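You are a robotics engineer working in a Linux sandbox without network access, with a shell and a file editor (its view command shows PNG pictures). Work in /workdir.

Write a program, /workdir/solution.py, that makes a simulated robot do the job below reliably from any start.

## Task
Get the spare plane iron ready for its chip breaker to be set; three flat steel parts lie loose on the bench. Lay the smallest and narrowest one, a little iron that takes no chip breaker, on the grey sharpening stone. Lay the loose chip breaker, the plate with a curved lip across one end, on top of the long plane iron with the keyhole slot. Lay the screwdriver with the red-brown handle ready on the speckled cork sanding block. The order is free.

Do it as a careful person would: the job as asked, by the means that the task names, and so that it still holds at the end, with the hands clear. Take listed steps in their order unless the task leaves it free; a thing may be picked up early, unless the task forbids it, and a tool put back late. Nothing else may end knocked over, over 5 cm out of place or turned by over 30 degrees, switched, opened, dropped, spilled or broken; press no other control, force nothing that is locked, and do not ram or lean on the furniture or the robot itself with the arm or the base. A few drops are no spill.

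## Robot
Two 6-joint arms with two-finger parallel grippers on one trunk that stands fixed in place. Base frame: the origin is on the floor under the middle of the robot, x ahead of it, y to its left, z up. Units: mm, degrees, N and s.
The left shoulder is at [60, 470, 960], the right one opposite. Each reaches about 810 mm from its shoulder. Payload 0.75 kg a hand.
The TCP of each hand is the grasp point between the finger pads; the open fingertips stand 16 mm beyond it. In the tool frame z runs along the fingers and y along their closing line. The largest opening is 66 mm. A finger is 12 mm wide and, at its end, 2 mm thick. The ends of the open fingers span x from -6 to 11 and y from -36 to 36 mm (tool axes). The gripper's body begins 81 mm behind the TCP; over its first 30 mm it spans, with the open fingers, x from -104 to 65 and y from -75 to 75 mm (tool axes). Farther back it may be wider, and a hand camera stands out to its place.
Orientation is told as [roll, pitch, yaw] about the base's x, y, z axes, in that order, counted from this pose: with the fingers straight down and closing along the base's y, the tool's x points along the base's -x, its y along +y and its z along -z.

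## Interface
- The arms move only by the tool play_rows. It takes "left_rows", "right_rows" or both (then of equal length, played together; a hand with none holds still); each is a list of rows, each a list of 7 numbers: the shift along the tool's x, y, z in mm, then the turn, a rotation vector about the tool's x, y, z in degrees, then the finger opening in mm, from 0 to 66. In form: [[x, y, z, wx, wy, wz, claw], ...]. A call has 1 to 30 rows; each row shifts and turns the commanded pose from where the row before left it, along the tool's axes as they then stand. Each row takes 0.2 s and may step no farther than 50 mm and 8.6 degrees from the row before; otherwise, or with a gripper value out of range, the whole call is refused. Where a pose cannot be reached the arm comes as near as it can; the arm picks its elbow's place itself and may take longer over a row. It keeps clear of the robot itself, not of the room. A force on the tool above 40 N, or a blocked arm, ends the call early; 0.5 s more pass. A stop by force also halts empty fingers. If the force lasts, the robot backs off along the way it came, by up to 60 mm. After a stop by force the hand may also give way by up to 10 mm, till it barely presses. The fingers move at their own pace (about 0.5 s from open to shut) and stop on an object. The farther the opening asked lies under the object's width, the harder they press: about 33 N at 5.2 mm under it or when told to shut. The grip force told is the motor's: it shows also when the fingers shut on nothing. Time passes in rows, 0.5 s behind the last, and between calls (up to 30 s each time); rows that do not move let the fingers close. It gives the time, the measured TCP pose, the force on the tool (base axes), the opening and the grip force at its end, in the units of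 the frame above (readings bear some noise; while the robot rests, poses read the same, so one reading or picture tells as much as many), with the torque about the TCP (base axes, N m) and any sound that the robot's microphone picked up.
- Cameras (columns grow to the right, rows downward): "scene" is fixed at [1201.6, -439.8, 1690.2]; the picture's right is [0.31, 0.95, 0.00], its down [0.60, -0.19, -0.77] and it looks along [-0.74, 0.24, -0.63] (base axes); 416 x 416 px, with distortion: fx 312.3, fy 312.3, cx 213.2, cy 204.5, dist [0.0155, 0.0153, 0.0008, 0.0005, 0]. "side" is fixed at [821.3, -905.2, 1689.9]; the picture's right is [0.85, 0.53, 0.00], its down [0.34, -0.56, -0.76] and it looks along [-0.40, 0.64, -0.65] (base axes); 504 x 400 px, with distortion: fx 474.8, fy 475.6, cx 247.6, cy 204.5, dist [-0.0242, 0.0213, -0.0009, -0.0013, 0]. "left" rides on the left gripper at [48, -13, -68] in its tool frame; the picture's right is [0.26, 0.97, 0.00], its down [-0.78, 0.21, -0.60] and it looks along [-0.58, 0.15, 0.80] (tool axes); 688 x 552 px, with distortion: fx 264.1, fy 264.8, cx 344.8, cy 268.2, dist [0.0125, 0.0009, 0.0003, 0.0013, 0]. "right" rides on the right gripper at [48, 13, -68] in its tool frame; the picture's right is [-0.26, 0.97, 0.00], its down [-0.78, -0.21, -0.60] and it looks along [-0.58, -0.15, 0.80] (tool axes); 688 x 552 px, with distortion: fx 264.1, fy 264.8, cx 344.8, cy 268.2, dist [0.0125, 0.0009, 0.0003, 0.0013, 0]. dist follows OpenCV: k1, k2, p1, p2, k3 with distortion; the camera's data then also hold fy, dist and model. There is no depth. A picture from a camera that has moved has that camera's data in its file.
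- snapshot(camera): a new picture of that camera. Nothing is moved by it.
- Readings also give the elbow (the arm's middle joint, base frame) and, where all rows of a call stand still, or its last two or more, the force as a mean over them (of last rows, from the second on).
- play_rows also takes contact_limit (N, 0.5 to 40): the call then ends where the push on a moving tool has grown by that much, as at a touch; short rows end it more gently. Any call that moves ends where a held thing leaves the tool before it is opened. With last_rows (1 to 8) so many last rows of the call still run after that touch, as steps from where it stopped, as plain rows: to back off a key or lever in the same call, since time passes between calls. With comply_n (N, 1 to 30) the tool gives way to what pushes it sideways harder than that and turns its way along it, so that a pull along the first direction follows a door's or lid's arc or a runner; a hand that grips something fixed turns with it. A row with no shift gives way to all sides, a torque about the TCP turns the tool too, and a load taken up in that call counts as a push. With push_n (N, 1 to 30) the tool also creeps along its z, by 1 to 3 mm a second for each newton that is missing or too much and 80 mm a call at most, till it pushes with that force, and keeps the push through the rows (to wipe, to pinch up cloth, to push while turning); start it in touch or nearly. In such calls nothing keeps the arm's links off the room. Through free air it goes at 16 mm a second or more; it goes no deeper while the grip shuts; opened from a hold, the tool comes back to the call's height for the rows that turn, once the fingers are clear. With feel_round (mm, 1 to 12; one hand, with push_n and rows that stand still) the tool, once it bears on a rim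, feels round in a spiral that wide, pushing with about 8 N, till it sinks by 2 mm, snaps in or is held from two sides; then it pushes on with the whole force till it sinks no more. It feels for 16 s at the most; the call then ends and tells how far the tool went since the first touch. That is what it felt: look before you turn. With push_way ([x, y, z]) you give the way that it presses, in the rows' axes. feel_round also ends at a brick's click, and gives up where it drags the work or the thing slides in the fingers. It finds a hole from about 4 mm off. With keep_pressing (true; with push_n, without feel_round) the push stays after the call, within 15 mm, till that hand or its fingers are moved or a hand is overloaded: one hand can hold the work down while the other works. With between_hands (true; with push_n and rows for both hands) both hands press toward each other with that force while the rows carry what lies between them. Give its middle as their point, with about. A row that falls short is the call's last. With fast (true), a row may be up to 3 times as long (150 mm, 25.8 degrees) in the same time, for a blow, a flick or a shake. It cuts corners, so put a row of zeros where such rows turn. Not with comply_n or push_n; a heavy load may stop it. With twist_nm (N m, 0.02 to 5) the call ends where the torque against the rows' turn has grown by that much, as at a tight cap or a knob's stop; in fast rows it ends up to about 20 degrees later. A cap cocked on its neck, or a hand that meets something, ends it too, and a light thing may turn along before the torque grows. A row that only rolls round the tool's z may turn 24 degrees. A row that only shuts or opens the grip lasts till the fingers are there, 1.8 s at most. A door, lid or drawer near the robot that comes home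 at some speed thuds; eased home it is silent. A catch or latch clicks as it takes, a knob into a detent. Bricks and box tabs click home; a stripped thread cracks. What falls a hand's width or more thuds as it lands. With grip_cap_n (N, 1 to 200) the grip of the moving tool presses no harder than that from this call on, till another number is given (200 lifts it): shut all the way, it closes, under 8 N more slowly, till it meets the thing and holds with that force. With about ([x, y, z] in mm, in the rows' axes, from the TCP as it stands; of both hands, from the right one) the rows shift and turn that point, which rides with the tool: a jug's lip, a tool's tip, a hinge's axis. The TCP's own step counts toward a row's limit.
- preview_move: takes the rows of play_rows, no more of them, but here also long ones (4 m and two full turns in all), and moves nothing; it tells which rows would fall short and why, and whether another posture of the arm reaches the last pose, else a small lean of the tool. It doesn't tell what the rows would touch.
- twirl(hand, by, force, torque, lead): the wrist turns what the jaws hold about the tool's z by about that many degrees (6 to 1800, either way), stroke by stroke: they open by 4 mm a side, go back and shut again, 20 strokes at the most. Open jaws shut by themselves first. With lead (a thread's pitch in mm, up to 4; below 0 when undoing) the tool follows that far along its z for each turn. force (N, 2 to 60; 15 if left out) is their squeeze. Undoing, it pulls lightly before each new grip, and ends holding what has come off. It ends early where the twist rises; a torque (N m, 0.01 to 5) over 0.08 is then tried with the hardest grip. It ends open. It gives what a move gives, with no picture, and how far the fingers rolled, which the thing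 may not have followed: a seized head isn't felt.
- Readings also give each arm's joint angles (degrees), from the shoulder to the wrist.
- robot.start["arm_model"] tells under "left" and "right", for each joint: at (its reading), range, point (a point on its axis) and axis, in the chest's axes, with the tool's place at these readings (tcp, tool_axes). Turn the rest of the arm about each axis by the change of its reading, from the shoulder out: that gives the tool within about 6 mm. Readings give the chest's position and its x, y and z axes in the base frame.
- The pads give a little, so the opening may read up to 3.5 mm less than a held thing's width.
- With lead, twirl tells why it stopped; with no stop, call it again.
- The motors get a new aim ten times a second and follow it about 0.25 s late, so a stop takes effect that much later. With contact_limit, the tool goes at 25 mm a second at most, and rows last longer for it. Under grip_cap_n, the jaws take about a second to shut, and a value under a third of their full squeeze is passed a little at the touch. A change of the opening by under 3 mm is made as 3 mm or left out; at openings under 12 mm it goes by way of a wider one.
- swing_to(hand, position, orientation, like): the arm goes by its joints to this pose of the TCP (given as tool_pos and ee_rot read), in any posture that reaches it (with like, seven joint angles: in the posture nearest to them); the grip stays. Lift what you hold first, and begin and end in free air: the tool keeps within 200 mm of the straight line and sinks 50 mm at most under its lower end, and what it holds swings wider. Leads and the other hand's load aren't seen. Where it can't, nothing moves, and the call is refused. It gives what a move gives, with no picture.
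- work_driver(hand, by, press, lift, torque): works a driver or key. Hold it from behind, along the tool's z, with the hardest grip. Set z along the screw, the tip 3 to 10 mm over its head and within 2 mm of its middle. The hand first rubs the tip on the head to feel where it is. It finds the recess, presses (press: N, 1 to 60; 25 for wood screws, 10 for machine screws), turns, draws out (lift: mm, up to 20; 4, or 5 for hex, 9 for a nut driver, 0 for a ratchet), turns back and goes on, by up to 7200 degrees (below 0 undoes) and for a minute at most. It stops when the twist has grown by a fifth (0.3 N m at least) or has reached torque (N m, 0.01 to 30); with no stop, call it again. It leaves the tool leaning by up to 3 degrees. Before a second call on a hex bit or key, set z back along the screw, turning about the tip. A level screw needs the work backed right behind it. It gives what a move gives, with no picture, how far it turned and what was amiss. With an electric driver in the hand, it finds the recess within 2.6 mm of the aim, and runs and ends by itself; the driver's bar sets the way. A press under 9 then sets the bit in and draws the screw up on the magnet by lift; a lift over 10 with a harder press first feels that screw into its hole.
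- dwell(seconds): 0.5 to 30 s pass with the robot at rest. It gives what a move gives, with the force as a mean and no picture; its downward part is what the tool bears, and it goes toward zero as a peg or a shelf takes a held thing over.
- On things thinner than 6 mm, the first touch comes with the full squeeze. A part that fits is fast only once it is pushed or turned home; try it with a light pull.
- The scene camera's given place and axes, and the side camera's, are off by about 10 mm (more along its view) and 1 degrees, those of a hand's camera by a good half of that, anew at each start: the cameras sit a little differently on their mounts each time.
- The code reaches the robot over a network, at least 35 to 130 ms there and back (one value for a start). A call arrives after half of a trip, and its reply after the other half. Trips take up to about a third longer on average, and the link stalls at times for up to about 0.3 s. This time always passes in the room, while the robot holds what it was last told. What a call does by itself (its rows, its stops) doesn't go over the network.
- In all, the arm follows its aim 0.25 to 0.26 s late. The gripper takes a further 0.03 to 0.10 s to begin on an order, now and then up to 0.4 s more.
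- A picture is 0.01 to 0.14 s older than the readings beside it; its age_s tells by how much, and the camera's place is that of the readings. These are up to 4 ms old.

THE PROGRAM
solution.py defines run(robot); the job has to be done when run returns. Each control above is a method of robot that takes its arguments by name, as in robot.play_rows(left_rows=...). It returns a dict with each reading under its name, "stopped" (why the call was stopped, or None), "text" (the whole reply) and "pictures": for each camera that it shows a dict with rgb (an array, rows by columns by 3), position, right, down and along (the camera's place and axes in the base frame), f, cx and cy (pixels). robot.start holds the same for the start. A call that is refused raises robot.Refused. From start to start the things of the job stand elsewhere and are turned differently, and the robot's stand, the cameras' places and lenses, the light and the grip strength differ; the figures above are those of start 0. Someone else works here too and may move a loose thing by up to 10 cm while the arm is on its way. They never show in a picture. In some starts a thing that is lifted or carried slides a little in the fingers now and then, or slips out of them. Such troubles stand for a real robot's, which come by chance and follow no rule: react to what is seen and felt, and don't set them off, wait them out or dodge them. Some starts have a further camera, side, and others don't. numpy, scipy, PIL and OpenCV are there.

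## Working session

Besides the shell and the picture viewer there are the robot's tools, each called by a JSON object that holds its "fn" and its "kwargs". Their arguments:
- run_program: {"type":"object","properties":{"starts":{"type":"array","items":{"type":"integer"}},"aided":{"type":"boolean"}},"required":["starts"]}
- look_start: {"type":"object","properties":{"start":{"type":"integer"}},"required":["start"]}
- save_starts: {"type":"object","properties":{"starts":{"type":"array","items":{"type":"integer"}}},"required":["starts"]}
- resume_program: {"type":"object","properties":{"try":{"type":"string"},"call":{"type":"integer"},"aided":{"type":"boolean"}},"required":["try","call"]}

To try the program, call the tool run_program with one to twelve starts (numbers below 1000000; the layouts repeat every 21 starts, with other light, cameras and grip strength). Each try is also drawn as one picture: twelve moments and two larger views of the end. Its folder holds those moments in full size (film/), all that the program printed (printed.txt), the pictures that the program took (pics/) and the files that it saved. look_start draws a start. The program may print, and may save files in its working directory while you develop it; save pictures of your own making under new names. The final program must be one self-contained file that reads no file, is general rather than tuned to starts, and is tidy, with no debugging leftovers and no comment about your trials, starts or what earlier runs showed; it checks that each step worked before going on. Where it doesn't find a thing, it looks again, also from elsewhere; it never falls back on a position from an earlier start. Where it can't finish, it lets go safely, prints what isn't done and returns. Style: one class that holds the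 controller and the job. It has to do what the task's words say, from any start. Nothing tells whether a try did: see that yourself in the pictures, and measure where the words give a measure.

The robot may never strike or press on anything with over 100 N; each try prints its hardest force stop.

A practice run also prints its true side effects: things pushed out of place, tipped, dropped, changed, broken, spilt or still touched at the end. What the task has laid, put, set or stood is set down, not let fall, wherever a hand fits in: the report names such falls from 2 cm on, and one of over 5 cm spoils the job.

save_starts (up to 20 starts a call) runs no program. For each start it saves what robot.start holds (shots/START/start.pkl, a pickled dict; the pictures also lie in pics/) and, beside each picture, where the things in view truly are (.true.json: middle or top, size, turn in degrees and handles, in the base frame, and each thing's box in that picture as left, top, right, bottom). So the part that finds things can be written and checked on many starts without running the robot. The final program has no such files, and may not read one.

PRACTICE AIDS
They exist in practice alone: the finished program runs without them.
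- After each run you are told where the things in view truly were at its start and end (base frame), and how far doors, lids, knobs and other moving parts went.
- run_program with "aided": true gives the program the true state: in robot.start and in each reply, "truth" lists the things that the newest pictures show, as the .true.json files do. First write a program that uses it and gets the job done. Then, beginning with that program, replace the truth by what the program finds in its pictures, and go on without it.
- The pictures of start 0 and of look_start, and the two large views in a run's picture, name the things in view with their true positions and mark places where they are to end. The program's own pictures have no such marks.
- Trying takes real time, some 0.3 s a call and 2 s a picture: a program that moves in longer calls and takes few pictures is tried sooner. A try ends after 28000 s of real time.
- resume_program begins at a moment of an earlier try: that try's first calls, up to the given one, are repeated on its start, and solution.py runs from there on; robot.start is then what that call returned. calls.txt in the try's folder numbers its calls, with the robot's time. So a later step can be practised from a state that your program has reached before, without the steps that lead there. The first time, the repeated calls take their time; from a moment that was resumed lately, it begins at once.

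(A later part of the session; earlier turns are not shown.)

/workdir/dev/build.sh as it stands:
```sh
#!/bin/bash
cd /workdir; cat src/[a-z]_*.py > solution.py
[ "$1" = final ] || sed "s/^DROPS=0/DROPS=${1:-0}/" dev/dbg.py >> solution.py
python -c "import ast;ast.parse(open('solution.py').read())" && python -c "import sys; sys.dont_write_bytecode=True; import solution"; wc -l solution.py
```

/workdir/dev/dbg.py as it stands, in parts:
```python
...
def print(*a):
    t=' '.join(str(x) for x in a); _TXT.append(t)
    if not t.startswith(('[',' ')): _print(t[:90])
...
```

View /workdir/tmp/m2011.png

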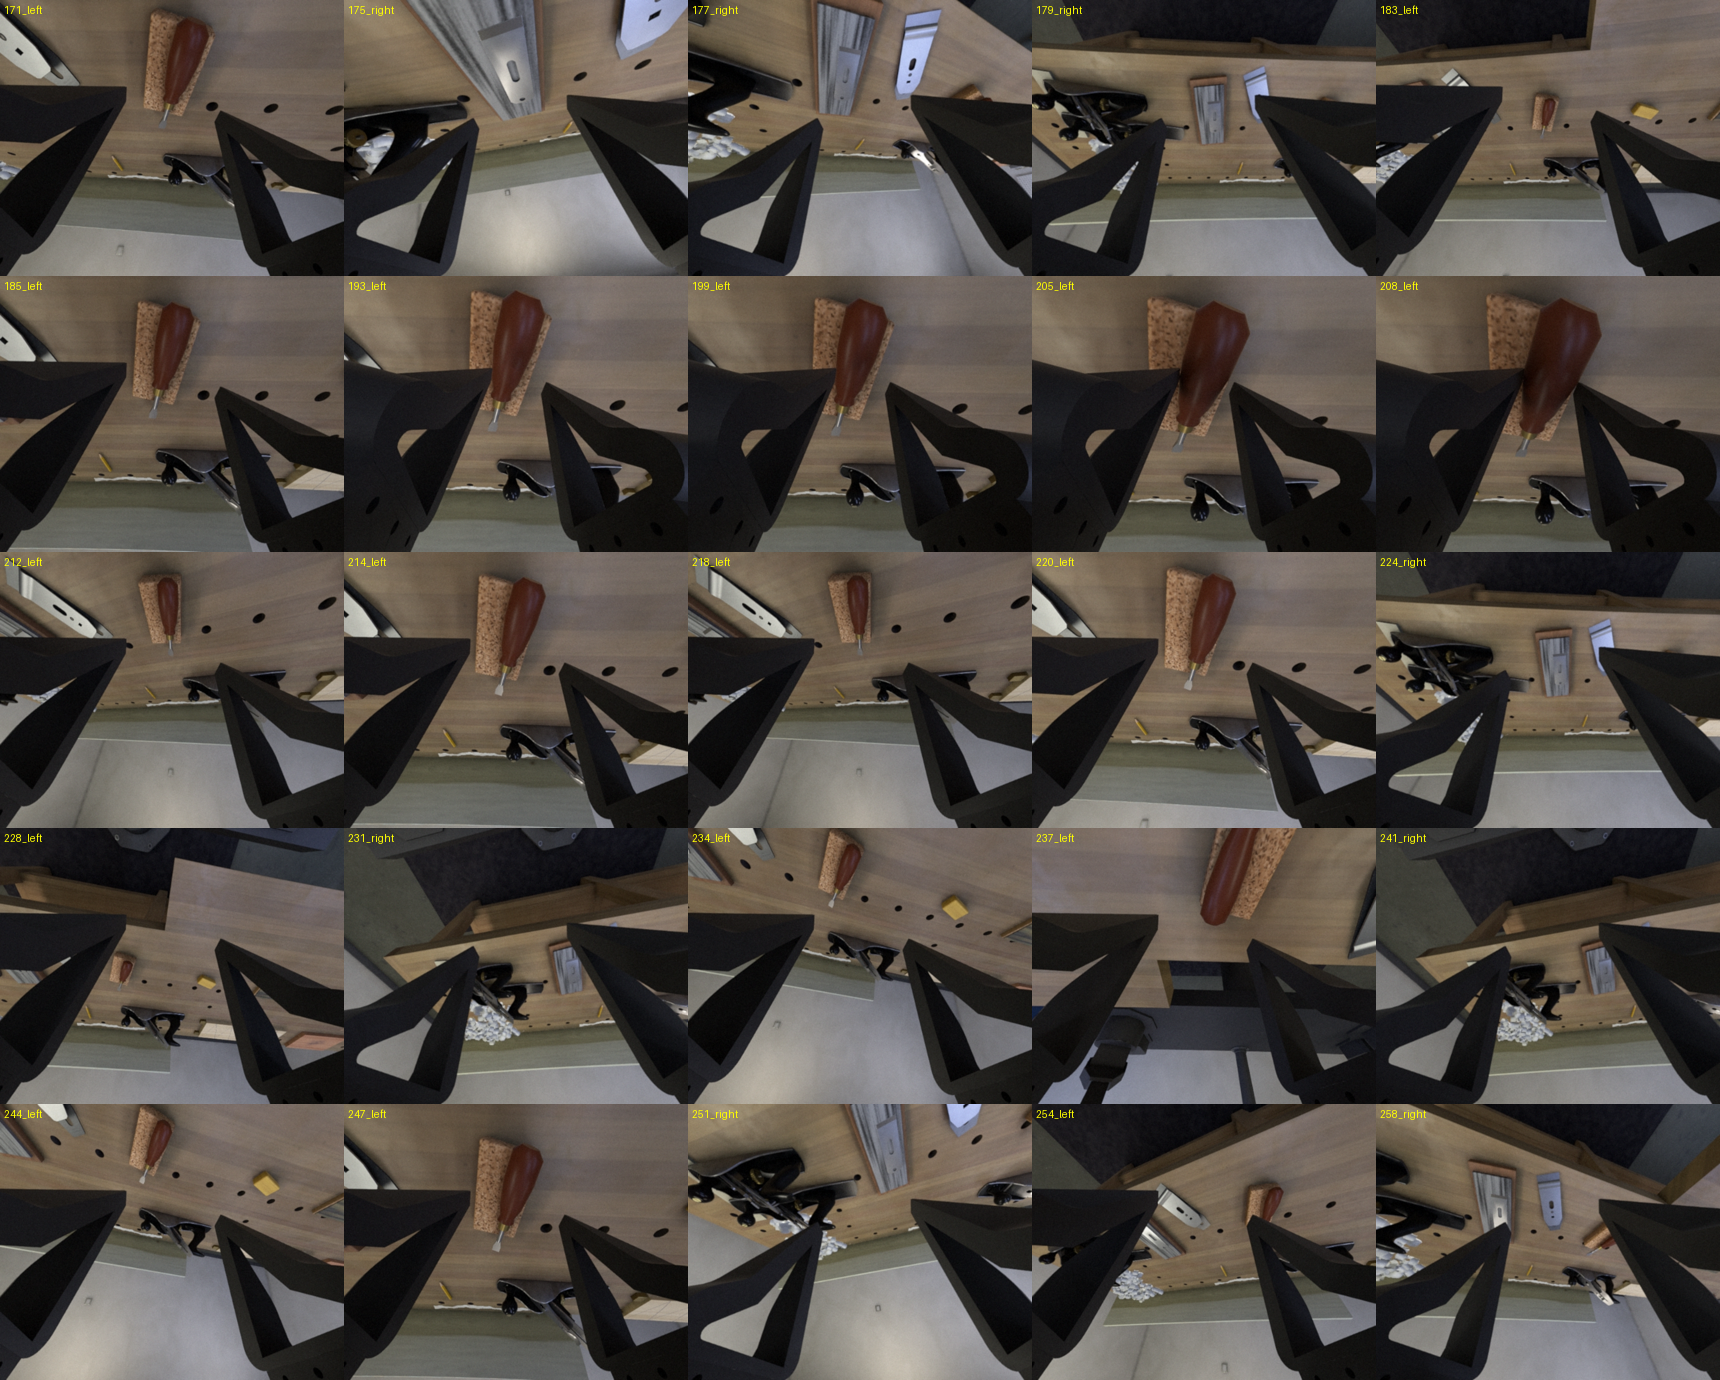

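```bash
cd /workdir && sed -n 1,330p solution.py
```

```text
"""Lay the little iron on the stone, the chip breaker on the long iron and the screwdriver on the cork block.

Lengths are in mm and angles in degrees. A pose is a 4 x 4 matrix in the base frame. A thing's own frame has its
origin on the surface under its middle, x along its length (away from the edge, lip or blade) and z up.
"""
import itertools

import cv2
import numpy as np
from scipy.linalg import block_diag
from scipy.ndimage import map_coordinates
from scipy.optimize import linprog
from scipy.spatial import ConvexHull
from scipy.spatial.transform import Rotation

HANDS = ("left", "right")
BENCH_Z = 880.0

# The arms: shoulders, link lengths and the range of the six joints (the elbow is 0 when stretched).
SHOULDER = {"left": np.array([60.0, 470.0, 960.0]), "right": np.array([60.0, -470.0, 960.0])}
UPPER_ARM, FOREARM, WRIST_TO_TCP = 305.85, 300.0, 199.74
JOINT_LOW = np.array([-170.0, -88.0, 20.0, -165.0, 8.0, -168.0])
JOINT_HIGH = np.array([170.0, 78.0, 160.0, 165.0, 121.0, 168.0])
REACH, EASY_REACH = 598.0, 586.0  # from shoulder to wrist: short of full stretch, and for looking
JOINTS = {"left": slice(0, 6), "right": slice(6, 12)}  # each arm's share in a vector over all joints

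# The hands, in the tool frame.
FINGERS_DOWN = np.diag([-1.0, 1.0, -1.0, 1.0])
TIP = np.array([8.2, 0.0, 16.0])  # between the fingertips' corners on the camera's side
TIP_WIDTH, TIP_THICKNESS = 9.7, 2.3
FULL_OPENING = 66.0


# ---------------------------------------------------------------- poses and kinematics

def shift(x=0.0, y=0.0, z=0.0):
    """Translation; the arguments may be arrays."""
    offset = np.stack(np.broadcast_arrays(x, y, z), -1)
    pose = np.tile(np.eye(4), offset.shape[:-1] + (1, 1))
    pose[..., :3, 3] = offset
    return pose


def turn(axis, angle):
    """Rotation about the axis 'x', 'y' or 'z'; the angle may be an array."""
    angle = np.radians(angle)
    i, j = {"x": (1, 2), "y": (2, 0), "z": (0, 1)}[axis]
    pose = np.tile(np.eye(4), angle.shape + (1, 1))
    pose[..., i, i] = pose[..., j, j] = np.cos(angle)
    pose[..., j, i], pose[..., i, j] = np.sin(angle), -np.sin(angle)
    return pose


def step_pose(step):
    """The pose of a shift and a rotation vector."""
    pose = shift(*step[:3])
    pose[:3, :3] = Rotation.from_rotvec(step[3:], degrees=True).as_matrix()
    return pose


def step_between(a, b):
    """The shift and rotation vector that lead from pose a to pose b, in a's axes."""
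    relative = np.linalg.inv(a) @ b
    return np.r_[relative[:3, 3], Rotation.from_matrix(relative[:3, :3]).as_rotvec(degrees=True)]


def apply(pose, points):
    """Points moved by one pose, or by each of many."""
    return np.asarray(points) @ np.swapaxes(pose[..., :3, :3], -1, -2) + (
        pose[:3, 3] if pose.ndim == 2 else pose[..., None, :3, 3])


def heading(pose):
    """The direction of a pose's x, seen from above."""
    return np.degrees(np.arctan2(pose[..., 1, 0], pose[..., 0, 0]))


def bearing(hand, point):
    """The direction from a shoulder to a point, seen from above."""
    return np.degrees(np.arctan2(*(point - SHOULDER[hand])[1::-1]))


def combinations(*values):
    """One row for each way to choose from these lists of values."""
    return np.array(list(itertools.product(*values)), float)


def wrap(angle):
    return (angle + 180.0) % 360.0 - 180.0


def forward(hand, q):
    """The tool pose at these joint angles."""
    return (shift(*SHOULDER[hand]) @ turn("z", q[0]) @ turn("y", q[1]) @ shift(z=UPPER_ARM) @ turn("y", q[2])
            @ shift(z=FOREARM) @ turn("z", q[3]) @ turn("y", q[4]) @ turn("z", q[5]) @ shift(z=WRIST_TO_TCP))


def slopes_of(measure, q):
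    """How a measure changes with each of these joint angles."""
    return (np.array([measure(q + 0.01 * unit) for unit in np.eye(len(q))]) - measure(q)).T / 0.01


def inverse(hand, tool):
    """Joint angles for tool poses, elbow up. Out of reach the elbow's angle is 0."""
    wrist = tool[..., :3, 3] - WRIST_TO_TCP * tool[..., :3, 2] - SHOULDER[hand]
    base = np.degrees(np.arctan2(wrist[..., 1], wrist[..., 0]))
    cosine = np.clip(((wrist ** 2).sum(-1) - UPPER_ARM ** 2 - FOREARM ** 2) / (2 * UPPER_ARM * FOREARM), -1, 1)
    elbow = np.arccos(cosine)
    shoulder = np.degrees(np.arctan2(np.hypot(wrist[..., 0], wrist[..., 1]), wrist[..., 2])
                          - np.arctan2(FOREARM * np.sin(elbow), UPPER_ARM + FOREARM * cosine))
    elbow = np.degrees(elbow)
    m = turn("y", -shoulder - elbow) @ turn("z", -base) @ tool
    rest = np.degrees([np.arctan2(m[..., 1, 2], m[..., 0, 2]), np.arccos(np.clip(m[..., 2, 2], -1, 1)),
                       np.arctan2(m[..., 2, 1], -m[..., 2, 0])])
    return np.stack([base, shoulder, elbow, *rest], -1)


def hand_pose(x, y, z, direction, tilt):
    """The tool with its fingertips at x, y, z, leaning by tilt so that the fingers point towards direction."""
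    return shift(x, y, z) @ turn("z", direction) @ turn("y", -np.asarray(tilt)) @ FINGERS_DOWN @ shift(*-TIP)


PARK = {hand: hand_pose(330, 0.85 * SHOULDER[hand][1], BENCH_Z + 250, 0, 10) for hand in HANDS}


def friction_leads(q):
    """How far each joint's command has to lead it against friction, going backward and going forward."""
    lever = (UPPER_ARM * np.sin(np.radians(q[1])) + FOREARM * np.sin(np.radians(q[1] + q[2]))) / 500
    return (np.array([-0.18, -1.15 - 1.35 * lever, -1.0, -0.25, -0.25, -0.17]),
            np.array([0.18, -0.28, -0.1, 0.2, 0.22, 0.17]))


def offset_doubt(hand):
    """The covariance of the joint readings' errors: degrees each, but only millimetres at the tool together."""
    q = inverse(hand, hand_pose(500, 0.4 * SHOULDER[hand][1], BENCH_Z + 60, 0, 15))
    slopes = slopes_of(lambda q: forward(hand, q)[:3, 3], q) / 5.0
    return np.linalg.inv(np.diag(np.array([1.0, 0.7, 1.2, 2.2, 2.0, 2.5]) ** -2) + slopes.T @ slopes)


OFFSET_DOUBT = block_diag(*map(offset_doubt, HANDS))


def sighted(sighting, offsets):
    """A thing's pose from the hand that saw it, that arm's joint readings and the pose seen in the tool frame."""
    hand, q, in_tool = sighting
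    return forward(hand, q + offsets[JOINTS[hand]]) @ in_tool


def within_reach(hand, tools, reach=REACH):
    """Tool poses, drawn level towards the shoulder as far as the arm's reach demands."""
    wrist = tools[..., :3, 3] - WRIST_TO_TCP * tools[..., :3, 2] - SHOULDER[hand]
    share = np.sqrt(reach ** 2 - wrist[..., 2] ** 2) / np.hypot(wrist[..., 0], wrist[..., 1])
    return shift(*(wrist[..., i] * np.minimum(share - 1, 0) for i in (0, 1))) @ tools


def line(start, goal, pace):
    """The poses that follow start on the straight way to goal, at most pace mm or a fifth of that in degrees apart."""
    step = step_between(start, goal)
    count = int(max(np.linalg.norm(step[:3]), 5 * np.linalg.norm(step[3:])) / pace + 0.99)
    return [start @ step_pose(step * (i + 1) / count) for i in range(count)]


def at_height(tools, height):
    """Tool poses raised or lowered till the fingertips are at this height."""
    return shift(z=height - (tools @ shift(*TIP))[..., 2, 3]) @ tools


def path_over(hand, start, goal, pace):
    """Tool poses from start to goal, with the fingertips going straight and the hand turning as the wrist allows."""
    places, leans = [], []
    for pose in (start, goal):
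        tip = apply(pose, TIP)
        outward = bearing(hand, tip)
        direction = outward + wrap(heading(pose @ FINGERS_DOWN) - outward)
        places.append([*tip, direction])
        leans.append(turn("z", -direction) @ shift(*-tip) @ pose @ shift(*TIP))
    way, leaning = np.subtract(places[1], places[0]), step_between(*leans)
    count = int(max(np.linalg.norm(way[:3]), 5 * np.hypot(way[3], np.linalg.norm(leaning))) / (0.9 * pace)) + 1
    return [shift(x, y, z) @ turn("z", direction) @ leans[0] @ step_pose(leaning * i / count) @ shift(*-TIP)
            for i, (x, y, z, direction) in enumerate(np.linspace(*places, count + 1))]


def inclination(pose):
    """How far a pose's z leans from the vertical."""
    return np.degrees(np.arccos(np.clip(pose[2, 2], -1, 1)))


def lean_and_height(pose):
    """Three measures that are 0 for a thing that lies flat on the bench."""
    return np.r_[np.degrees(pose[:2, 2]), pose[2, 3] - BENCH_Z]


def levelled(pose):
    """A thing's pose without the slight lean that the errors of arm and fit give it."""
    return shift(*pose[:3, 3]) @ turn("z", heading(pose)) if inclination(pose) < 7 else pose


def lies_on_bench(pose):
    return inclination(pose) < 1 and pose[2, 3] < BENCH_Z + 14


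# ---------------------------------------------------------------- the things

SMALL, LONG, BREAKER = "little iron", "long iron", "chip breaker"
STONE, CORK, DRIVER = "sharpening stone", "cork block", "screwdriver"
JOBS = {SMALL: STONE, BREAKER: LONG, DRIVER: CORK}
SEARCH_ORDER = (STONE, CORK, DRIVER, LONG, BREAKER, SMALL)
ATTEMPTS, PATIENCE = 25, 6  # tries for a part in all, and in a row without getting it off its place
EDGE_MARGIN = 25.0  # how far a part's middle is kept from where the bench may end
PLACE_HEIGHT = {STONE: 26.0, LONG: 2.0, CORK: 30.0}
HOLDER = np.array([1.16, 1.21, 0.7])  # the size of the stone's wooden holder, as a multiple of the stone's

# Half outlines as (x, y, z) along the left side: of the top face, or for the screwdriver of its axis and radius.
BREAKER_SLOPE = 5.3
HALF_OUTLINE = {
    SMALL: [(-54.5, 17.5, 0.5), (-48.7, 17.5, 3), (45.9, 17.5, 3), (52.8, 12.1, 3), (55, 0, 3)],
    LONG: [(-86.5, 25.4, 2), (49.6, 25.4, 2), (85.1, 16.3, 2), (86.5, 13, 2)],
    BREAKER: [(x, y, 9 + x * np.tan(np.radians(BREAKER_SLOPE)))
              for x, y in ((-64, 25.4), (39.6, 25.4), (61, 17.1), (63.7, 12))],
    STONE: [(-101.5, 38, 26), (101.5, 38, 26)],
    CORK: [(-55, 31, 30), (55, 31, 30)],
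    DRIVER: [(x, r, 10 + 0.07 * x) for x, r in (
        (-73, 6), (-61, 6), (-47, 2.4), (-24.2, 2.4), (-24, 7), (-11.7, 7), (-10.5, 10.5), (-1, 9.1), (13, 13),
        (27, 14.1), (45, 15.5), (57, 14.6), (67, 14), (73, 7.6))],
}
# How each part is gripped: where along it, its width there, and the fingertips' height over its support.
GRIP_X = {SMALL: 0.0, BREAKER: 0.0, DRIVER: 30.0}
GRIP_WIDTH = {SMALL: 35.0, BREAKER: 50.8, DRIVER: 31.0}
LEAST_GRIP = {SMALL: 29.0, BREAKER: 45.0, DRIVER: 18.0}  # the opening that still shows it to be held
GRIP_Z = {SMALL: 0.0, BREAKER: 0.0, DRIVER: 4.0}
LANDING_RISK = {SMALL: 1.0, BREAKER: 0.15, DRIVER: 0.0}  # how much it matters that a fingertip lands on thin steel
# How far over that height the fingertips make their last stop, and how far under it they are told to go.
HOVER_Z = {SMALL: 9.0, BREAKER: 15.0, DRIVER: 14.0}
PRESS_Z = {SMALL: 5.0, BREAKER: 3.0, DRIVER: 0.0}
DOWN_Z = {SMALL: 2.8, BREAKER: 3.6, DRIVER: 3.0}  # how far over it they may end
PLACE_TOLERANCE = {SMALL: 4.0, BREAKER: 2.0, DRIVER: 4.0}
# The least room for a finger beside a part, and what lack of room costs: a round handle gives way to the finger.
LEAST_ROOM = {SMALL: 1.5, BREAKER: 1.5, DRIVER: -3.0}
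CROWDING_COST = {SMALL: 1.0, BREAKER: 1.0, DRIVER: 0.25}
# Where the shut fingertips hook a part to draw it along: x, z, how far off its middle line they start (not at all
# in a slot) and the lever with which it swings round.
HOOKS = {SMALL: [(-8, -5, 0, np.inf)], BREAKER: [(-3, 0, 0, np.inf)],
         DRIVER: [(25, 8, 25, np.inf), (-45, 3, 14, -115), (55, 8, 25, 110)]}
# The points of a part that have to lie over its target.
FOOTING = {
    SMALL: [(x, y, 0) for x in (-55, 55) for y in (-17.5, 17.5)],
    BREAKER: [(-56, 0, 0), (30, 0, 0)],
    DRIVER: [(-5, 0, 0), (50, 0, 0)],
}


def outline(name):
    """The closed outline, counter-clockwise from above."""
    left = np.array(HALF_OUTLINE[name], float)
    return np.vstack([left * [1, -1, 1], left[::-1][left[::-1, 1] > 0]])


def along_sides(corners, spacing, closed=True):
    """Evenly spread points on a polygon's sides, and the sides' directions there."""
    corners = np.asarray(corners, float)
    points, directions = [], []
    for a, b in zip(corners, np.roll(corners, -1, 0) if closed else corners[1:]):
        length = np.linalg.norm(b - a)
        count = int(length / spacing + 0.3)
        points += [a + (b - a) * (i + 0.5) / count for i in range(count)]
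        directions += [(b - a) / length] * count
    return np.reshape(points, (-1, 3)), np.reshape(directions, (-1, 3))


def bulk(name):
    """Points on the thing's upper rims, for keeping clear of it."""
    points = along_sides(outline(name), 6.0)[0]
    if name == DRIVER:
        points[:, 2] += 0.8 * np.abs(points[:, 1])
    if name == STONE:
        points = np.vstack([points, along_sides(outline(name) * HOLDER, 8.0)[0]])
    return points


BULK = {name: bulk(name) for name in HALF_OUTLINE}
HALF_SIZE = {name: np.abs(outline(name)).max(0)[:2] for name in HALF_OUTLINE}


def distances(name, pose, points):
    """How far points lie, seen from above, outside the rectangle round a thing; below 0 inside it."""
    beyond = np.abs(apply(np.linalg.inv(pose), points)[..., :2]) - HALF_SIZE[name]
    return np.linalg.norm(np.maximum(beyond, 0), axis=-1) + np.minimum(beyond.max(-1), 0)


def resting(name, pose, poses):
    """The pose in which a thing that is let go here comes to lie on the bench and the other things."""
    flat = shift(*pose[:2, 3], BENCH_Z) @ turn("z", heading(pose))
    width = [0.0] if name == DRIVER else np.linspace(-1, 1, 7)  # what is round doesn't lean sideways
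    grid = combinations(np.linspace(-1, 1, 15), width, [0]) * [*HALF_SIZE[name], 0]
    heights = np.zeros(len(grid))
    for other in set(poses) & set(PLACE_HEIGHT) if name in JOBS else ():
        spread = np.abs(apply(np.linalg.inv(poses[other]) @ flat, grid)[:, :2]) / HALF_SIZE[other]
        for size in (np.ones(3), HOLDER) if other == STONE else (np.ones(3),):
            heights = np.maximum(heights, size[2] * PLACE_HEIGHT[other] * (spread < size[:2]).all(1))
    if heights.max() < 5:
        return flat
    along, across, height = linprog([GRIP_X[name], 0, 1], -(grid + [0, 0, 1]), -heights, bounds=(None, None)).x
    return flat @ shift(z=height) @ turn("y", -np.degrees(np.arctan(along))) @ turn("x", np.degrees(np.arctan(across)))


# ---------------------------------------------------------------- planning

def grip_pose(part, side, tilt, offset):
    """The tool in the part's frame: the fingers point along it (side 0) or against it (side 180)."""
    return hand_pose(GRIP_X[part] + offset, 0.0, GRIP_Z[part], side, tilt)


def excess(value, scale):
    """A cost that is 0 up to a value of 0, and 1 at scale."""
    return (np.maximum(value, 0.0) / scale) ** 2


def strain(hand, tools):
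    """What tool poses cost the arm: little at ease, much near full stretch, infinite beyond a joint's range."""
    q = inverse(hand, tools)
    cost = (excess(52 - q[..., 2], 13) + excess(25 - q[..., 4], 12) + excess(np.abs(q[..., 5]) - 130, 30)
            + excess(9 - np.minimum(q - JOINT_LOW, JOINT_HIGH - q), 3).sum(-1))
    return np.where(((q > JOINT_LOW) & (q < JOINT_HIGH)).all(-1), cost, np.inf)


def free_gaps(tools, half_width, obstacles):
    """The room for each finger (at -y and +y) beside a part of this half width, less the finger's own thickness."""
    x, y, z = np.moveaxis(apply(np.linalg.inv(tools), obstacles), -1, 0)
    depth = np.maximum(TIP[2] - z, 0)
    beside = (x < TIP[0] + 0.22 * depth + 5) & (x > TIP[0] - TIP_WIDTH - 0.34 * depth - 5) & (z < TIP[2] + 6)
```

```bash
cd /workdir && sed -n 560,700p solution.py; cat dev/dbg.py; ls runs/035_start2011/pics | grep -v png | tail -5; cat runs/035_start2011/pics/175_right.json
```

```text
    handle = np.c_[x, width * radius * np.cos(angle), axis + height * radius * np.sin(angle)]
    lift = [0, 0, 2.3 * on_edge]
    points, directions = EDGES[DRIVER]
    keep = points[:, 0] > (-47 if on_edge else -99)
    return points[keep] + lift, directions[keep], handle + lift


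EDGES = {name: edge_model(name) for name in HALF_OUTLINE}
DRIVER_MODELS = driver_model(False), driver_model(True)


def edges_seen(name, camera):
    """The thing's edges in each way that it may lie, for a camera at this place in its frame. The screwdriver's
    handle shows its silhouette, and may hide the blade."""
    if name != DRIVER:
        yield EDGES[name]
        return
    for points, directions, handle in DRIVER_MODELS:
        facing = Rotation.align_vectors([camera - handle.mean(0)], [[0, 0, 1]])[0].as_matrix()
        body, blade = (local[:, :2] / -local[:, 2:] for local in ((p - camera) @ facing for p in (handle, points)))
        hull = ConvexHull(body)
        bare = (blade @ hull.equations[:, :2].T + hull.equations[:, 2]).max(1) > 0.04
        rim = along_sides(handle[hull.vertices], 2.5)
        yield tuple(np.vstack([a[bare], b[rim[0][:, 0] > 8]]) for a, b in zip((points, directions), rim))


def finger_edges(opening):
    """Points on the fingertips' silhouettes in the tool frame, and the edges' directions there."""
    lines = []
    for side in (-1, 1):
        inner = opening / 2 - 0.27
        outer_corner = np.array([TIP[0], inner + TIP_THICKNESS, TIP[2]])
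        near_corner, far_corner = np.array([TIP[0], inner, TIP[2]]), np.array([TIP[0] - TIP_WIDTH, inner, TIP[2]])
        outer_way, inner_way = np.array([0.22, 0.40, -1]), np.array([-0.34, 0.09, -1])
        for line in ((outer_corner + 30 * outer_way, outer_corner + outer_way),
                     (near_corner - [1, 0, 0], far_corner + [1, 0, 0]),
                     (far_corner + inner_way, far_corner + 22 * inner_way)):
            lines.append(along_sides((np.array(line) * [1, side, 1])[::side], 1.2, closed=False))
    return tuple(np.vstack(column) for column in zip(*lines))


def finger_hulls(opening):
    """Points that enclose each finger, in the tool frame."""
    corners = np.array([(9.5, -1.5, 17.5), (9.5, 4, 17.5), (-3, -1.5, 17.5), (-36, 5, -80), (20, 0, -30),
                        (20, 25, -30), (20, 42, -48), (-36, 42, -80)])
    return [(corners + [0, opening / 2, 0]) * [1, side, 1] for side in (-1, 1)]


def project(view, points):
    """Pixel positions of points in the base frame; far outside for what is behind the camera."""
    local = (points - view["camera"][:3, 3]) @ view["camera"][:3, :3]
    ahead = local[..., 2] > 0.15 * np.linalg.norm(local, axis=-1)
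    x, y = (np.where(ahead, local[..., i] / np.maximum(local[..., 2], 1e-6), 6.0) for i in (0, 1))
    k1, k2, p1, p2, k3 = view["dist"]
    r2 = np.minimum(x * x + y * y, 4.0)
    gain = 1 + r2 * (k1 + r2 * (k2 + r2 * k3))
    return np.stack([view["cx"] + view["f"] * (x * gain + 2 * p1 * x * y + p2 * (r2 + 2 * x * x)),
                     view["cy"] + view["fy"] * (y * gain + 2 * p2 * x * y + p1 * (r2 + 2 * y * y))], -1)


def project_edges(view, pose, points, directions):
    """Pixel positions of edge points, and the unit normals that point away from the material."""
    pixels = project(view, apply(pose, points))
    way = project(view, apply(pose, points + 0.1 * directions)) - pixels
    return pixels, way[:, ::-1] * [-1, 1] / (np.linalg.norm(way, axis=1, keepdims=True) + 1e-9)


def sample(image, pixels, order=1):
    return map_coordinates(image, [pixels[..., 1], pixels[..., 0]], order=order, mode="nearest")


def colour_channels(rgb):
    """Brightness, warmth and redness as logarithms, whose steps don't depend on exposure or colour cast."""
    rgb = cv2.GaussianBlur(rgb.astype(np.float32), (0, 0), 0.8) + 10
    return np.log([rgb.mean(2), rgb[..., 0] / rgb[..., 2], rgb[..., 0] / rgb[..., 1]])


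def hide(view, points, margin, filled=True):
    """Mark the convex hull of these points in the picture, or just its rim, as not to be looked at."""
    local = apply(np.linalg.inv(view["camera"]), points)
    local[:, 2] = np.maximum(local[:, 2], 0.2 * np.linalg.norm(local, axis=1))
    hull = cv2.convexHull(np.rint(project(view, apply(view["camera"], local))).astype(np.int32))
    if filled:
        cv2.fillConvexPoly(view["free"], hull, 0)
    cv2.polylines(view["free"], [hull], True, 0, 2 * margin)


def edge_strength(name, brightness, warmth, redness):
    """How much a step in the three channels, taken outward, looks like this thing's edge."""
    if name == "finger":
        return brightness
    if name == STONE:
        return 1.4 * warmth
    if name == CORK:
        return np.hypot(0.7 * np.minimum(brightness, 0), 2 * np.minimum(redness, 0))
    if name == DRIVER:
        return np.sqrt(0.3 * brightness ** 2 + warmth ** 2 + 3 * np.minimum(redness, 0) ** 2)
    return np.hypot(0.7 * brightness, 1.4 * np.maximum(warmth, 0))


def find_edges(view, name, pixels, normals, reach):
    """Search along the normals: the offset in pixels of each point's edge, and its strength."""
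    offsets = np.arange(-reach - 1, reach + 1.1, 0.5)
    spread = np.linspace(-1, 1, 7 if name == CORK else 3) * (6 if name == CORK else 1.5)
    grid = (pixels[:, None, None] + offsets[:, None, None] * normals[:, None, None]
            + spread[:, None] * (normals[:, ::-1] * [1, -1])[:, None, None])
    profiles = np.array([sample(channel, grid).mean(-1) for channel in view["channels"]])
    strength = edge_strength(name, *(profiles[..., 2:] - profiles[..., :-2]))
    offsets = offsets[1:-1]
    peak = (strength[:, 1:-1] >= strength[:, :-2]) & (strength[:, 1:-1] >= strength[:, 2:])
    merit = peak * np.sqrt(np.maximum(strength[:, 1:-1], 0)) * np.exp(-0.5 * (offsets[1:-1] / reach) ** 2)
    best, rows = merit.argmax(1) + 1, np.arange(len(pixels))
    before, at, after = (strength[rows, best + i] for i in (-1, 0, 1))
    refined = offsets[best] + np.clip(0.25 * (before - after) / (before - 2 * at + after - 1e-9), -0.25, 0.25)
    return refined, np.where(merit.max(1) > 0, at, 0)


def fit_edges(view, name, model, pose, sigma, reaches, prior=None):
    """Refine a pose so that the model's edges lie on the picture's. sigma tells how far it may lie from the prior
    pose, as a shift and a turn in its own axes. Gives the pose, which points are in sight and which fit."""
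    prior = pose if prior is None else prior
    points, directions = model
    for reach in reaches:
        pixels, normals = project_edges(view, pose, points, directions)
        in_sight = sample(view["free"], pixels, 0) > 0
        offsets, strength = find_edges(view, name, pixels, normals, reach)
        usable = in_sight & (strength > (0.025 if name == CORK else 0.035))
        slopes = np.stack([((project(view, apply(pose @ nudge, points)) - pixels) * normals).sum(1) / 0.01
                           for nudge in NUDGES], 1)
        stiffness = (0.8 * reach / np.asarray(sigma, float)) ** 2
        drift, step = step_between(prior, pose), np.zeros(6)
        for _ in range(6):
            weights = usable / (1 + ((offsets - slopes @ step) / (0.3 * reach)) ** 2) ** 2
            step = np.linalg.solve((slopes.T * weights) @ slopes + np.diag(stiffness),
                                   (slopes.T * weights) @ offsets - stiffness * drift)
        pose = pose @ step_pose(step)
    return pose, in_sight, usable & (np.abs(offsets - slopes @ step) < 0.6 * reach)


def camera_pose(picture):
    pose = shift(*picture["position"])


# ---- dev logging
DROPS=0
import pickle, time as _time
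np.set_printoptions(precision=1,suppress=True,linewidth=200)
_NAMES=dict(zip(['block plane iron','spare iron','spare chip breaker','diamond sharpening stone','sanding block','chip breaker screwdriver'],[SMALL,LONG,BREAKER,STONE,CORK,DRIVER]))
import sys; _MOV=[]; _LOG=[]; _TXT=[]; _print=print
def print(*a):
    t=' '.join(str(x) for x in a); _TXT.append(t)
    if not t.startswith(('[',' ')): _print(t[:90])
_refine0=refine
def refine(view,name,*a,**k):
    r=_refine0(view,name,*a,**k); q=view.setdefault('q',{}); q[name]=max(q.get(name,0),float(r[1])); return r
_plan0=plan
def plan(part,*a):
    r=_plan0(part,*a); print('  plan',part,'%.1f'%r[0],r[1],r[2],None if r[3] is None else np.r_[r[3][:2,3],heading(r[3])]); return r
class _Robot:
    def __init__(s,r): s.r=r; s.start=r.start; s.Refused=r.Refused; s.n=0; s.last=None
    def __getattr__(s,k):
        def f(**kw):
            s.n+=1; o=getattr(s.r,k)(**kw); s.last=o
            if o.get('stopped') or 'out of reach' in o['text']: print('  STOP',o['stopped'],'|',o['text'][:0].replace('\n',' '))
            return o
        return f
class Dbg(Job):
    def P(s,*a): print('[%3d %5.1f]'%(s.robot.n,s.reading['time']),*a)
    def st(s):
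        T=s.tool(); return '%s tip %s dir %.0f F %s w %.1f'%(s.hand[0],apply(T,TIP),heading(T@FINGERS_DOWN),np.array(s.reading[s.hand+'_ft_force']),s.opening())
    def look(s):
        v=Job.look(s); o=s.robot.last
        s.rec=dict(n=s.robot.n,hand=s.hand,view={k:x for k,x in v.items() if k not in('channels','free')},w=s.opening(),before=dict(s.poses),held=s.held,truth=o.get('truth'),found={},tag=s.tag,tilt=s.tilt_doubt(),q_read=s.joints()); _LOG.append(s.rec); return v
    def update(s,found):
        s.rec['found']=dict(found); s.rec['q']=dict(s.view.get('q',{})); old=dict(s.poses); Job.update(s,found)
        s.P('see',s.st(),'tw',s.offsets[JOINTS[s.hand]],'mt %.2f'%s.mount[s.hand][1])
        for n,q in s.view.get('q',{}).items():
            if n in found: print('        %s q%.2f at %s d %s lean %s'%(n[:9],q,np.r_[s.poses[n][:3,3],heading(s.poses[n])],step_between(old[n],s.poses[n])[[0,1,2,5]] if n in old else '',step_between(levelled(found[n]),found[n])[3:5]))
            elif q>0.3: print('        (%s q%.2f)'%(n[:9],q))
    def refit_held(s):
        a=s.held[1]; Job.refit_held(s); s.rec['held2']=s.held; s.P('held q%.2f'%s.view.get('q',{}).pop(s.held[0],0),step_between(a,s.held[1]),'tip in part',apply(np.linalg.inv(s.held[1]),TIP),s.st())
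    def settle(s,goal,*a):
        n=s.robot.n; e0=apply(s.tool(),TIP)-apply(goal,TIP); Job.settle(s,goal,*a); s.P('settle',e0,'->',apply(s.tool(),TIP)-apply(goal,TIP),step_between(goal,s.tool())[3:],s.robot.n-n)
    def play(s,cmds,*a):
        fn=sys._getframe(2).f_code.co_name
        if 0<DROPS<8 and s.held and fn in('aim','set_down') and len(cmds)>5 and s.drops.get(s.held[0],0)<DROPS and len(cmds)>2 and s.rng.random()<len(cmds)/30:
            s.drops[s.held[0]]=s.drops.get(s.held[0],0)+1; k=s.rng.integers(3,len(cmds)+1); Job.play(s,cmds[:k]); w=s.opening()
            s.P('DROP',s.held[0],s.st())
            for w in (w+7,0): s.claw[s.hand]=float(w); s.reading=s.robot.play_rows(**{s.hand+'_rows':[[0]*6+[float(w)]]})
            raise RuntimeError('DROP')
        if DROPS==10 and s.held and s.held[0]==SMALL and fn=='set_down' and len(cmds)>8 and s.drops.get(SMALL,0)<4:
            out=np.array([distances(STONE,s.poses[STONE],(forward(s.hand,q+s.offsets[JOINTS[s.hand]])@s.held[1])[None,:3,3])[0] for q in cmds])
            if out.min()<-5 and out.max()>20:
                d=s.rng.uniform(-8,22); k=int(np.argmax(out<d))
                if k>0:
                    f=(out[k-1]-d)/(out[k-1]-out[k]); s.drops[SMALL]=s.drops.get(SMALL,0)+1; Job.play(s,list(cmds[:k])+[cmds[k-1]+f*(cmds[k]-cmds[k-1])]); w=s.opening()
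                    rel=np.linalg.inv(s.poses[STONE])@s.tool()@s.held[1]; s.P('DROP',SMALL,'d %.0f'%d,'rel',rel[:3,3],'%.0f'%heading(rel),s.st())
                    for w in (w+7,0): s.claw[s.hand]=float(w); s.reading=s.robot.play_rows(**{s.hand+'_rows':[[0]*6+[float(w)]]})
                    raise RuntimeError('DROP')
        m=dict(n=s.robot.n,hand=s.hand,q0=s.joints(),c0=inverse(s.hand,s.command[s.hand]),cmds=np.array(cmds),held=s.held and s.held[0],tag=s.tag,fn=sys._getframe(1).f_code.co_name,fn2=sys._getframe(2).f_code.co_name,goal=getattr(s,'goal',None),stop=True); _MOV.append(m)
        try: Job.play(s,cmds,*a); m['stop']=False
        finally: m.update(q=s.joints(),F=np.array(s.reading[s.hand+'_ft_force']))
    def aim(s):
        P=Job.aim(s); p=s.held[0]; t=JOBS[p]
        if DROPS==8 and not s.drops.get(p):
            s.drops[p]=1; goal=P@np.linalg.inv(s.held[1]); s.move(*s.way_to(goal,10)); s.settle(s.way_to(goal,10)[-1],2); w=s.opening(); s.P('DROP',p,s.st())
            for w in (w+7,0): s.claw[s.hand]=float(w); s.reading=s.robot.play_rows(**{s.hand+'_rows':[[0]*6+[float(w)]]})
            raise RuntimeError('DROP')
        if DROPS==9 and p==DRIVER and s.drops.get(p,0)<2:
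            s.drops[p]=s.drops.get(p,0)+1; T=s.poses[t]; rel=np.linalg.inv(T)@P; yaw=heading(rel)
            if abs(np.sin(np.radians(yaw)))<0.6: yaw=180*round(yaw/180); half=31
            else: yaw=90+180*round((yaw-90)/180); half=55
            c=[T@turn('z',yaw)@shift(-25+s.rng.uniform(-20,20),sd*(half+16.5),33) for sd in(1,-1)]; g=np.linalg.inv(s.held[1])
            c.sort(key=lambda x:float(strain(s.hand,x@g))+s.rng.uniform(0,6)); goal=c[0]@g
            s.move(*s.way_to(goal),goal); s.settle(goal,1.5); w=s.opening(); s.P('DROP',p,s.st())
            for w in (w+7,0): s.claw[s.hand]=float(w); s.reading=s.robot.play_rows(**{s.hand+'_rows':[[0]*6+[float(w)]]})
            raise RuntimeError('DROP')
        return P
    def work_on(s,p): return True if DROPS==9 and p!=DRIVER or DROPS==10 and p!=SMALL else Job.work_on(s,p)
    def still_in_place(s,p): return True if DROPS==9 and p!=DRIVER or DROPS==10 and p!=SMALL else Job.still_in_place(s,p)
    def joints_for(s,t): s.goal=Job.joints_for(s,t); return s.goal
    def set_fingers(s,w): Job.set_fingers(s,w); s.P('fingers %.1f'%w,s.st())
    def finger_room(s,*a): r=Job.finger_room(s,*a); print('  room',r); return r
def _tagged(k):
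    def f(s,*a):
        s.tag=k+' '+' '.join(x for x in a if isinstance(x,str)); s.P('==',s.tag); return g(s,*a)
    g=getattr(Dbg,k); setattr(Dbg,k,f)
_pd=plan_drags
def plan_drags(*a):
    R=_pd(*a)
    for r in R[:1]: print('  plan drag %.1f'%r[0],r[1],apply(r[2],TIP),apply(r[3],TIP),'%.0f %.0f'%(heading(r[2]@FINGERS_DOWN),inclination(r[2]@FINGERS_DOWN)))
    return R
for _k in('survey','inspect','grasp','aim','set_down','recover'): _tagged(_k)
_wo=way_out
def way_out(*a):
    r=_wo(*a); print('  way_out',r[:2,3]); return r
def run(robot):
    for h in HANDS:
        if h not in robot.start['pictures']: robot.start['pictures'][h]=robot.snapshot(camera=h)['pictures'][h]
    J=Dbg(_Robot(robot)); J.tag=''; J.drops={}; J.rng=np.random.default_rng(int(abs(robot.start['left_tool_pos'][0]*1000+robot.start['right_tool_pos'][1]*77)))
    try: J.run()
    finally:
        J.P('END cpu %.0f'%_time.process_time()); pickle.dump(dict(views=_LOG,moves=_MOV),open('log.pkl','wb')); open('dbg.txt','w').write('\n'.join(_TXT)+'\n')
251_right.json
254_left.json
258_right.json
260_right.json
262_right.json
{"position": [435.3, -158.3, 1016.2], "right": [0.1409, 0.9797, 0.1432], "down": [0.3228, -0.1823, 0.9288], "along": [0.936, -0.0846, -0.3419], "f": 264.1, "cx": 344.8, "cy": 268.2, "fy": 264.8, "dist": [0.0125, 0.0009, 0.0003, 0.0013, 0], "model": "radial", "age_s": 0.113}
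```

```bash
cd /workdir && cp -r src src_backup_v2 && dev/build.sh 0
```

```text
1601 solution.py
```

{"fn": "run_program", "kwargs": {"starts": [2011]}}

```text
start 2011: the program ran to its end; ended at 238 s after 172 calls; force stops 0; side effects: none; picture: runs/036_start2011/film.png
truly, at the start (base frame, mm): block plane iron middle [510.0, 30.0, 881.0], turned -59.0 degrees; diamond sharpening stone middle [559.0, -168.0, 893.0], turned 98.0 degrees; spare chip breaker middle [440.0, 173.0, 888.0], turned 0.0 degrees; spare iron middle [504.0, -32.0, 881.0], turned -63.0 degrees; chip breaker screwdriver middle [483.0, 310.0, 890.0], turned 92.0 degrees; sanding block middle [549.0, 165.0, 895.0], turned -14.0 degrees; spare chip breaker screw middle [440.0, 192.0, 883.0], turned to 179.9 degrees (shut 0.0, open 180.0); beeswax block middle [560.0, 450.0, 891.0], turned 70.0 degrees; smoothing plane lateral lever middle [515.0, -415.0, 985.0], turned to 0.0 degrees (shut -24.0, open 24.0)
truly, at the end (base frame, mm): block plane iron middle [554.0, -162.0, 907.0], turned -82.0 degrees; diamond sharpening stone middle [559.0, -169.0, 893.0], turned 98.0 degrees; spare chip breaker middle [509.0, -96.0, 891.0], turned -84.0 degrees; spare iron middle [517.0, -101.0, 881.0], turned -83.0 degrees; chip breaker screwdriver middle [562.0, 165.0, 920.0], turned 75.0 degrees; sanding block middle [549.0, 165.0, 895.0], turned -14.0 degrees; smoothing plane cam lever middle [512.0, -438.0, 988.0], turned to -0.0 degrees (shut 0.0, open 95.0); smoothing plane lateral lever middle [515.0, -415.0, 985.0], turned to 0.0 degrees (shut -24.0, open 24.0); smoothing plane iron middle [508.0, -459.0, 950.0], turned -8.0 degrees; smoothing plane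 lever cap middle [505.0, -485.0, 939.0], turned -8.0 degrees; smoothing plane chip breaker middle [505.0, -483.0, 932.0], turned -8.0 degrees; smoothing plane middle [507.0, -466.0, 942.0], turned -8.0 degrees; smoothing plane depth wheel middle [510.0, -446.0, 914.0], turned to 60.0 degrees (shut -120.0, open 240.0); jack plane cam lever middle [613.0, -415.0, 988.0], turned to -0.0 degrees (shut 0.0, open 95.0); jack plane lateral lever middle [616.0, -392.0, 986.0], turned to 0.0 degrees (shut -24.0, open 24.0); beeswax block middle [560.0, 450.0, 891.0], turned 70.0 degrees
truly, parts that move: spare chip breaker screw turns from 0 (shut) to 180 (open) degrees: 179.9 at the start, 178.6 to 180 on the way, 179.9 at the end; smoothing plane lateral lever turns from -24 (shut) to 24 (open) degrees: 0 at the start, 0 to 0 on the way, 0 at the end; smoothing plane cam lever turns from 0 (shut) to 95 (open) degrees: -0 at the start, -0 to -0 on the way, -0 at the end; smoothing plane depth wheel turns from -120 (shut) to 240 (open) degrees: 60 at the start, 60 to 60 on the way, 60 at the end; jack plane cam lever turns from 0 (shut) to 95 (open) degrees: -0 at the start, -0 to -0 on the way, -0 at the end; jack plane lateral lever turns from -24 (shut) to 24 (open) degrees: 0 at the start, 0 to 0 on the way, 0 at the end; short jack plane depth wheel turns from -120 (shut) to 240 (open) degrees: 60 at the start, 60 to 60 on the way, 60 at the end; short jack plane cam lever turns from 0 (shut) to 95 (open) degrees: -0 at the start, -0 to -0 on the way, -0 at the end
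transfer failed: stopped in row 6 (right hand): the held thing left the tool
transfer failed: stopped in row 11 (right hand): the held thing left the tool
transfer failed: stopped in row 6 (right hand): the held thing left the tool
done
```

```bash
cd /workdir && cp final_v2.py solution.py && grep -n "see " runs/036_start2011/dbg.txt | tail -6; ls runs/036_start2011 runs/036_start2011/pics | head -20; ls runs/035_start2011/pics | grep png | tr '\n' ' '; cat dev/t47.py | head -40
```

```text
269:[154 212.9] see l tip [455.6 310.5 898.6] dir 2 F [ 3.2 -1.9  6.4] w 50.8 tw [ 0.2 -0.2 -0.3 -0.2  0.4  4.6] mt 1.00
271:[156 214.6] see l tip [455.9 309.4 886.7] dir 2 F [2.9 0.1 6.5] w 50.8 tw [ 0.2 -0.2 -0.3 -0.2  0.4  4.6] mt 1.00
277:[160 218.7] see l tip [511.1 245.1 961. ] dir -12 F [-16.6  10.2  -6.9] w 28.6 tw [ 0.3 -0.2 -0.2 -0.5  0.3  3.9] mt 1.00
284:[166 226.5] see l tip [519.1 175.7 987.9] dir -14 F [14.1 -9.6  0.1] w 65.7 tw [ 0.3 -0.2 -0.3 -0.5  0.5  3.9] mt 1.00
288:[169 232.6] see r tip [ 517.2 -162.2  971.5] dir 7 F [-11.3 -10.6  -0.7] w 65.8 tw [ 0.  -0.4  0.6  1.1 -2.7 -3.4] mt 0.94
293:[171 234.6] see r tip [491.3 -93.9 953.3] dir 7 F [-14.4 -16.6  -4. ] w 65.8 tw [ 0.  -0.4  0.7  1.1 -2.8 -3.4] mt 0.94
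runs/036_start2011:
calls.txt
dbg.txt
film
film.png
log.pkl
pics
printed.txt
solution.py

runs/036_start2011/pics:
000_left.json
000_left.png
000_right.json
000_right.png
000_scene.json
000_scene.png
000_side.json
000_side.png
004_left.json
000_left.png 000_right.png 000_scene.png 000_side.png 004_left.png 008_right.png 011_right.png 014_right.png 021_right.png 024_right.png 026_right.png 028_right.png 036_right.png 040_left.png 044_left.png 048_left.png 052_left.png 054_left.png 057_left.png 059_left.png 065_left.png 068_left.png 072_left.png 074_left.png 077_left.png 079_left.png 086_left.png 091_right.png 095_right.png 100_right.png 103_right.png 105_right.png 107_right.png 110_right.png 118_right.png 122_left.png 125_left.png 128_left.png 131_left.png 133_left.png 138_left.png 141_left.png 146_right.png 149_left.png 152_left.png 155_left.png 158_left.png 160_left.png 162_left.png 165_left.png 171_left.png 175_right.png 177_right.png 179_right.png 183_left.png 185_left.png 193_left.png 199_left.png 205_left.png 208_left.png 212_left.png 214_left.png 218_left.png 220_left.png 224_right.png 228_left.png 231_right.png 234_left.png 237_left.png 241_right.png 244_left.png 247_left.png 251_right.png 254_left.png 258_right.png 260_right.png 262_right.png import glob,re
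for f in sorted(glob.glob('/workdir/runs/0[12][0-9]_start*/dbg.txt')):
    L=open(f).read().split('\n'); last={}; cur=None; z=None
    for l in L:
        m=re.search(r'== grasp (.*)',l)
        if m: cur=m.group(1).strip()
        if 'fingers 0.0' in l: last[cur]='held'
        m=re.search(r'tip \[\s*(\S+)\s+(\S+)\s+(\S+?)\s*\] dir',l)
        if m: z=m.group(3)
        if re.search(r'fingers [1-9]',l) and last.get(cur)=='held': last[cur]='laid'
        if re.search(r'\] DROP ',l): last[cur]='DROP z='+z
        if 'STOP' in l and 'left the tool' in l: last[cur]='slip'
    bad={k:v for k,v in last.items() if v!='laid'}
    if bad: print(f.split('/')[3],bad,L[-3][:40])
```

```bash
cd /workdir && python3 - <<'E'
from PIL import Image, ImageDraw
import glob
fs=sorted(glob.glob('runs/035_start2011/pics/*.png'))
print([f[-13:] for f in fs[:16]])
E
python3 - <<'E'
from PIL import Image, ImageDraw
import glob
fs=sorted(glob.glob('/workdir/runs/035_start2011/pics/*_right.png'))
k=[f for f in fs if int(f.split('/')[-1][:3])<45][-1]
print(k)
im=Image.new('RGB',(688*2,552*2))
for i,f in enumerate([k]+['/workdir/runs/035_start2011/pics/%s_right.png'%n for n in('175','177','179')]):
    im.paste(Image.open(f).convert('RGB'),((i%2)*688,(i//2)*552))
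im.save('/workdir/tmp/m2011b.png')
E
```

```text
['/000_left.png', '000_right.png', '000_scene.png', '/000_side.png', '/004_left.png', '008_right.png', '011_right.png', '014_right.png', '021_right.png', '024_right.png', '026_right.png', '028_right.png', '036_right.png', '/040_left.png', '/044_left.png', '/048_left.png']
/workdir/runs/035_start2011/pics/036_right.png
```

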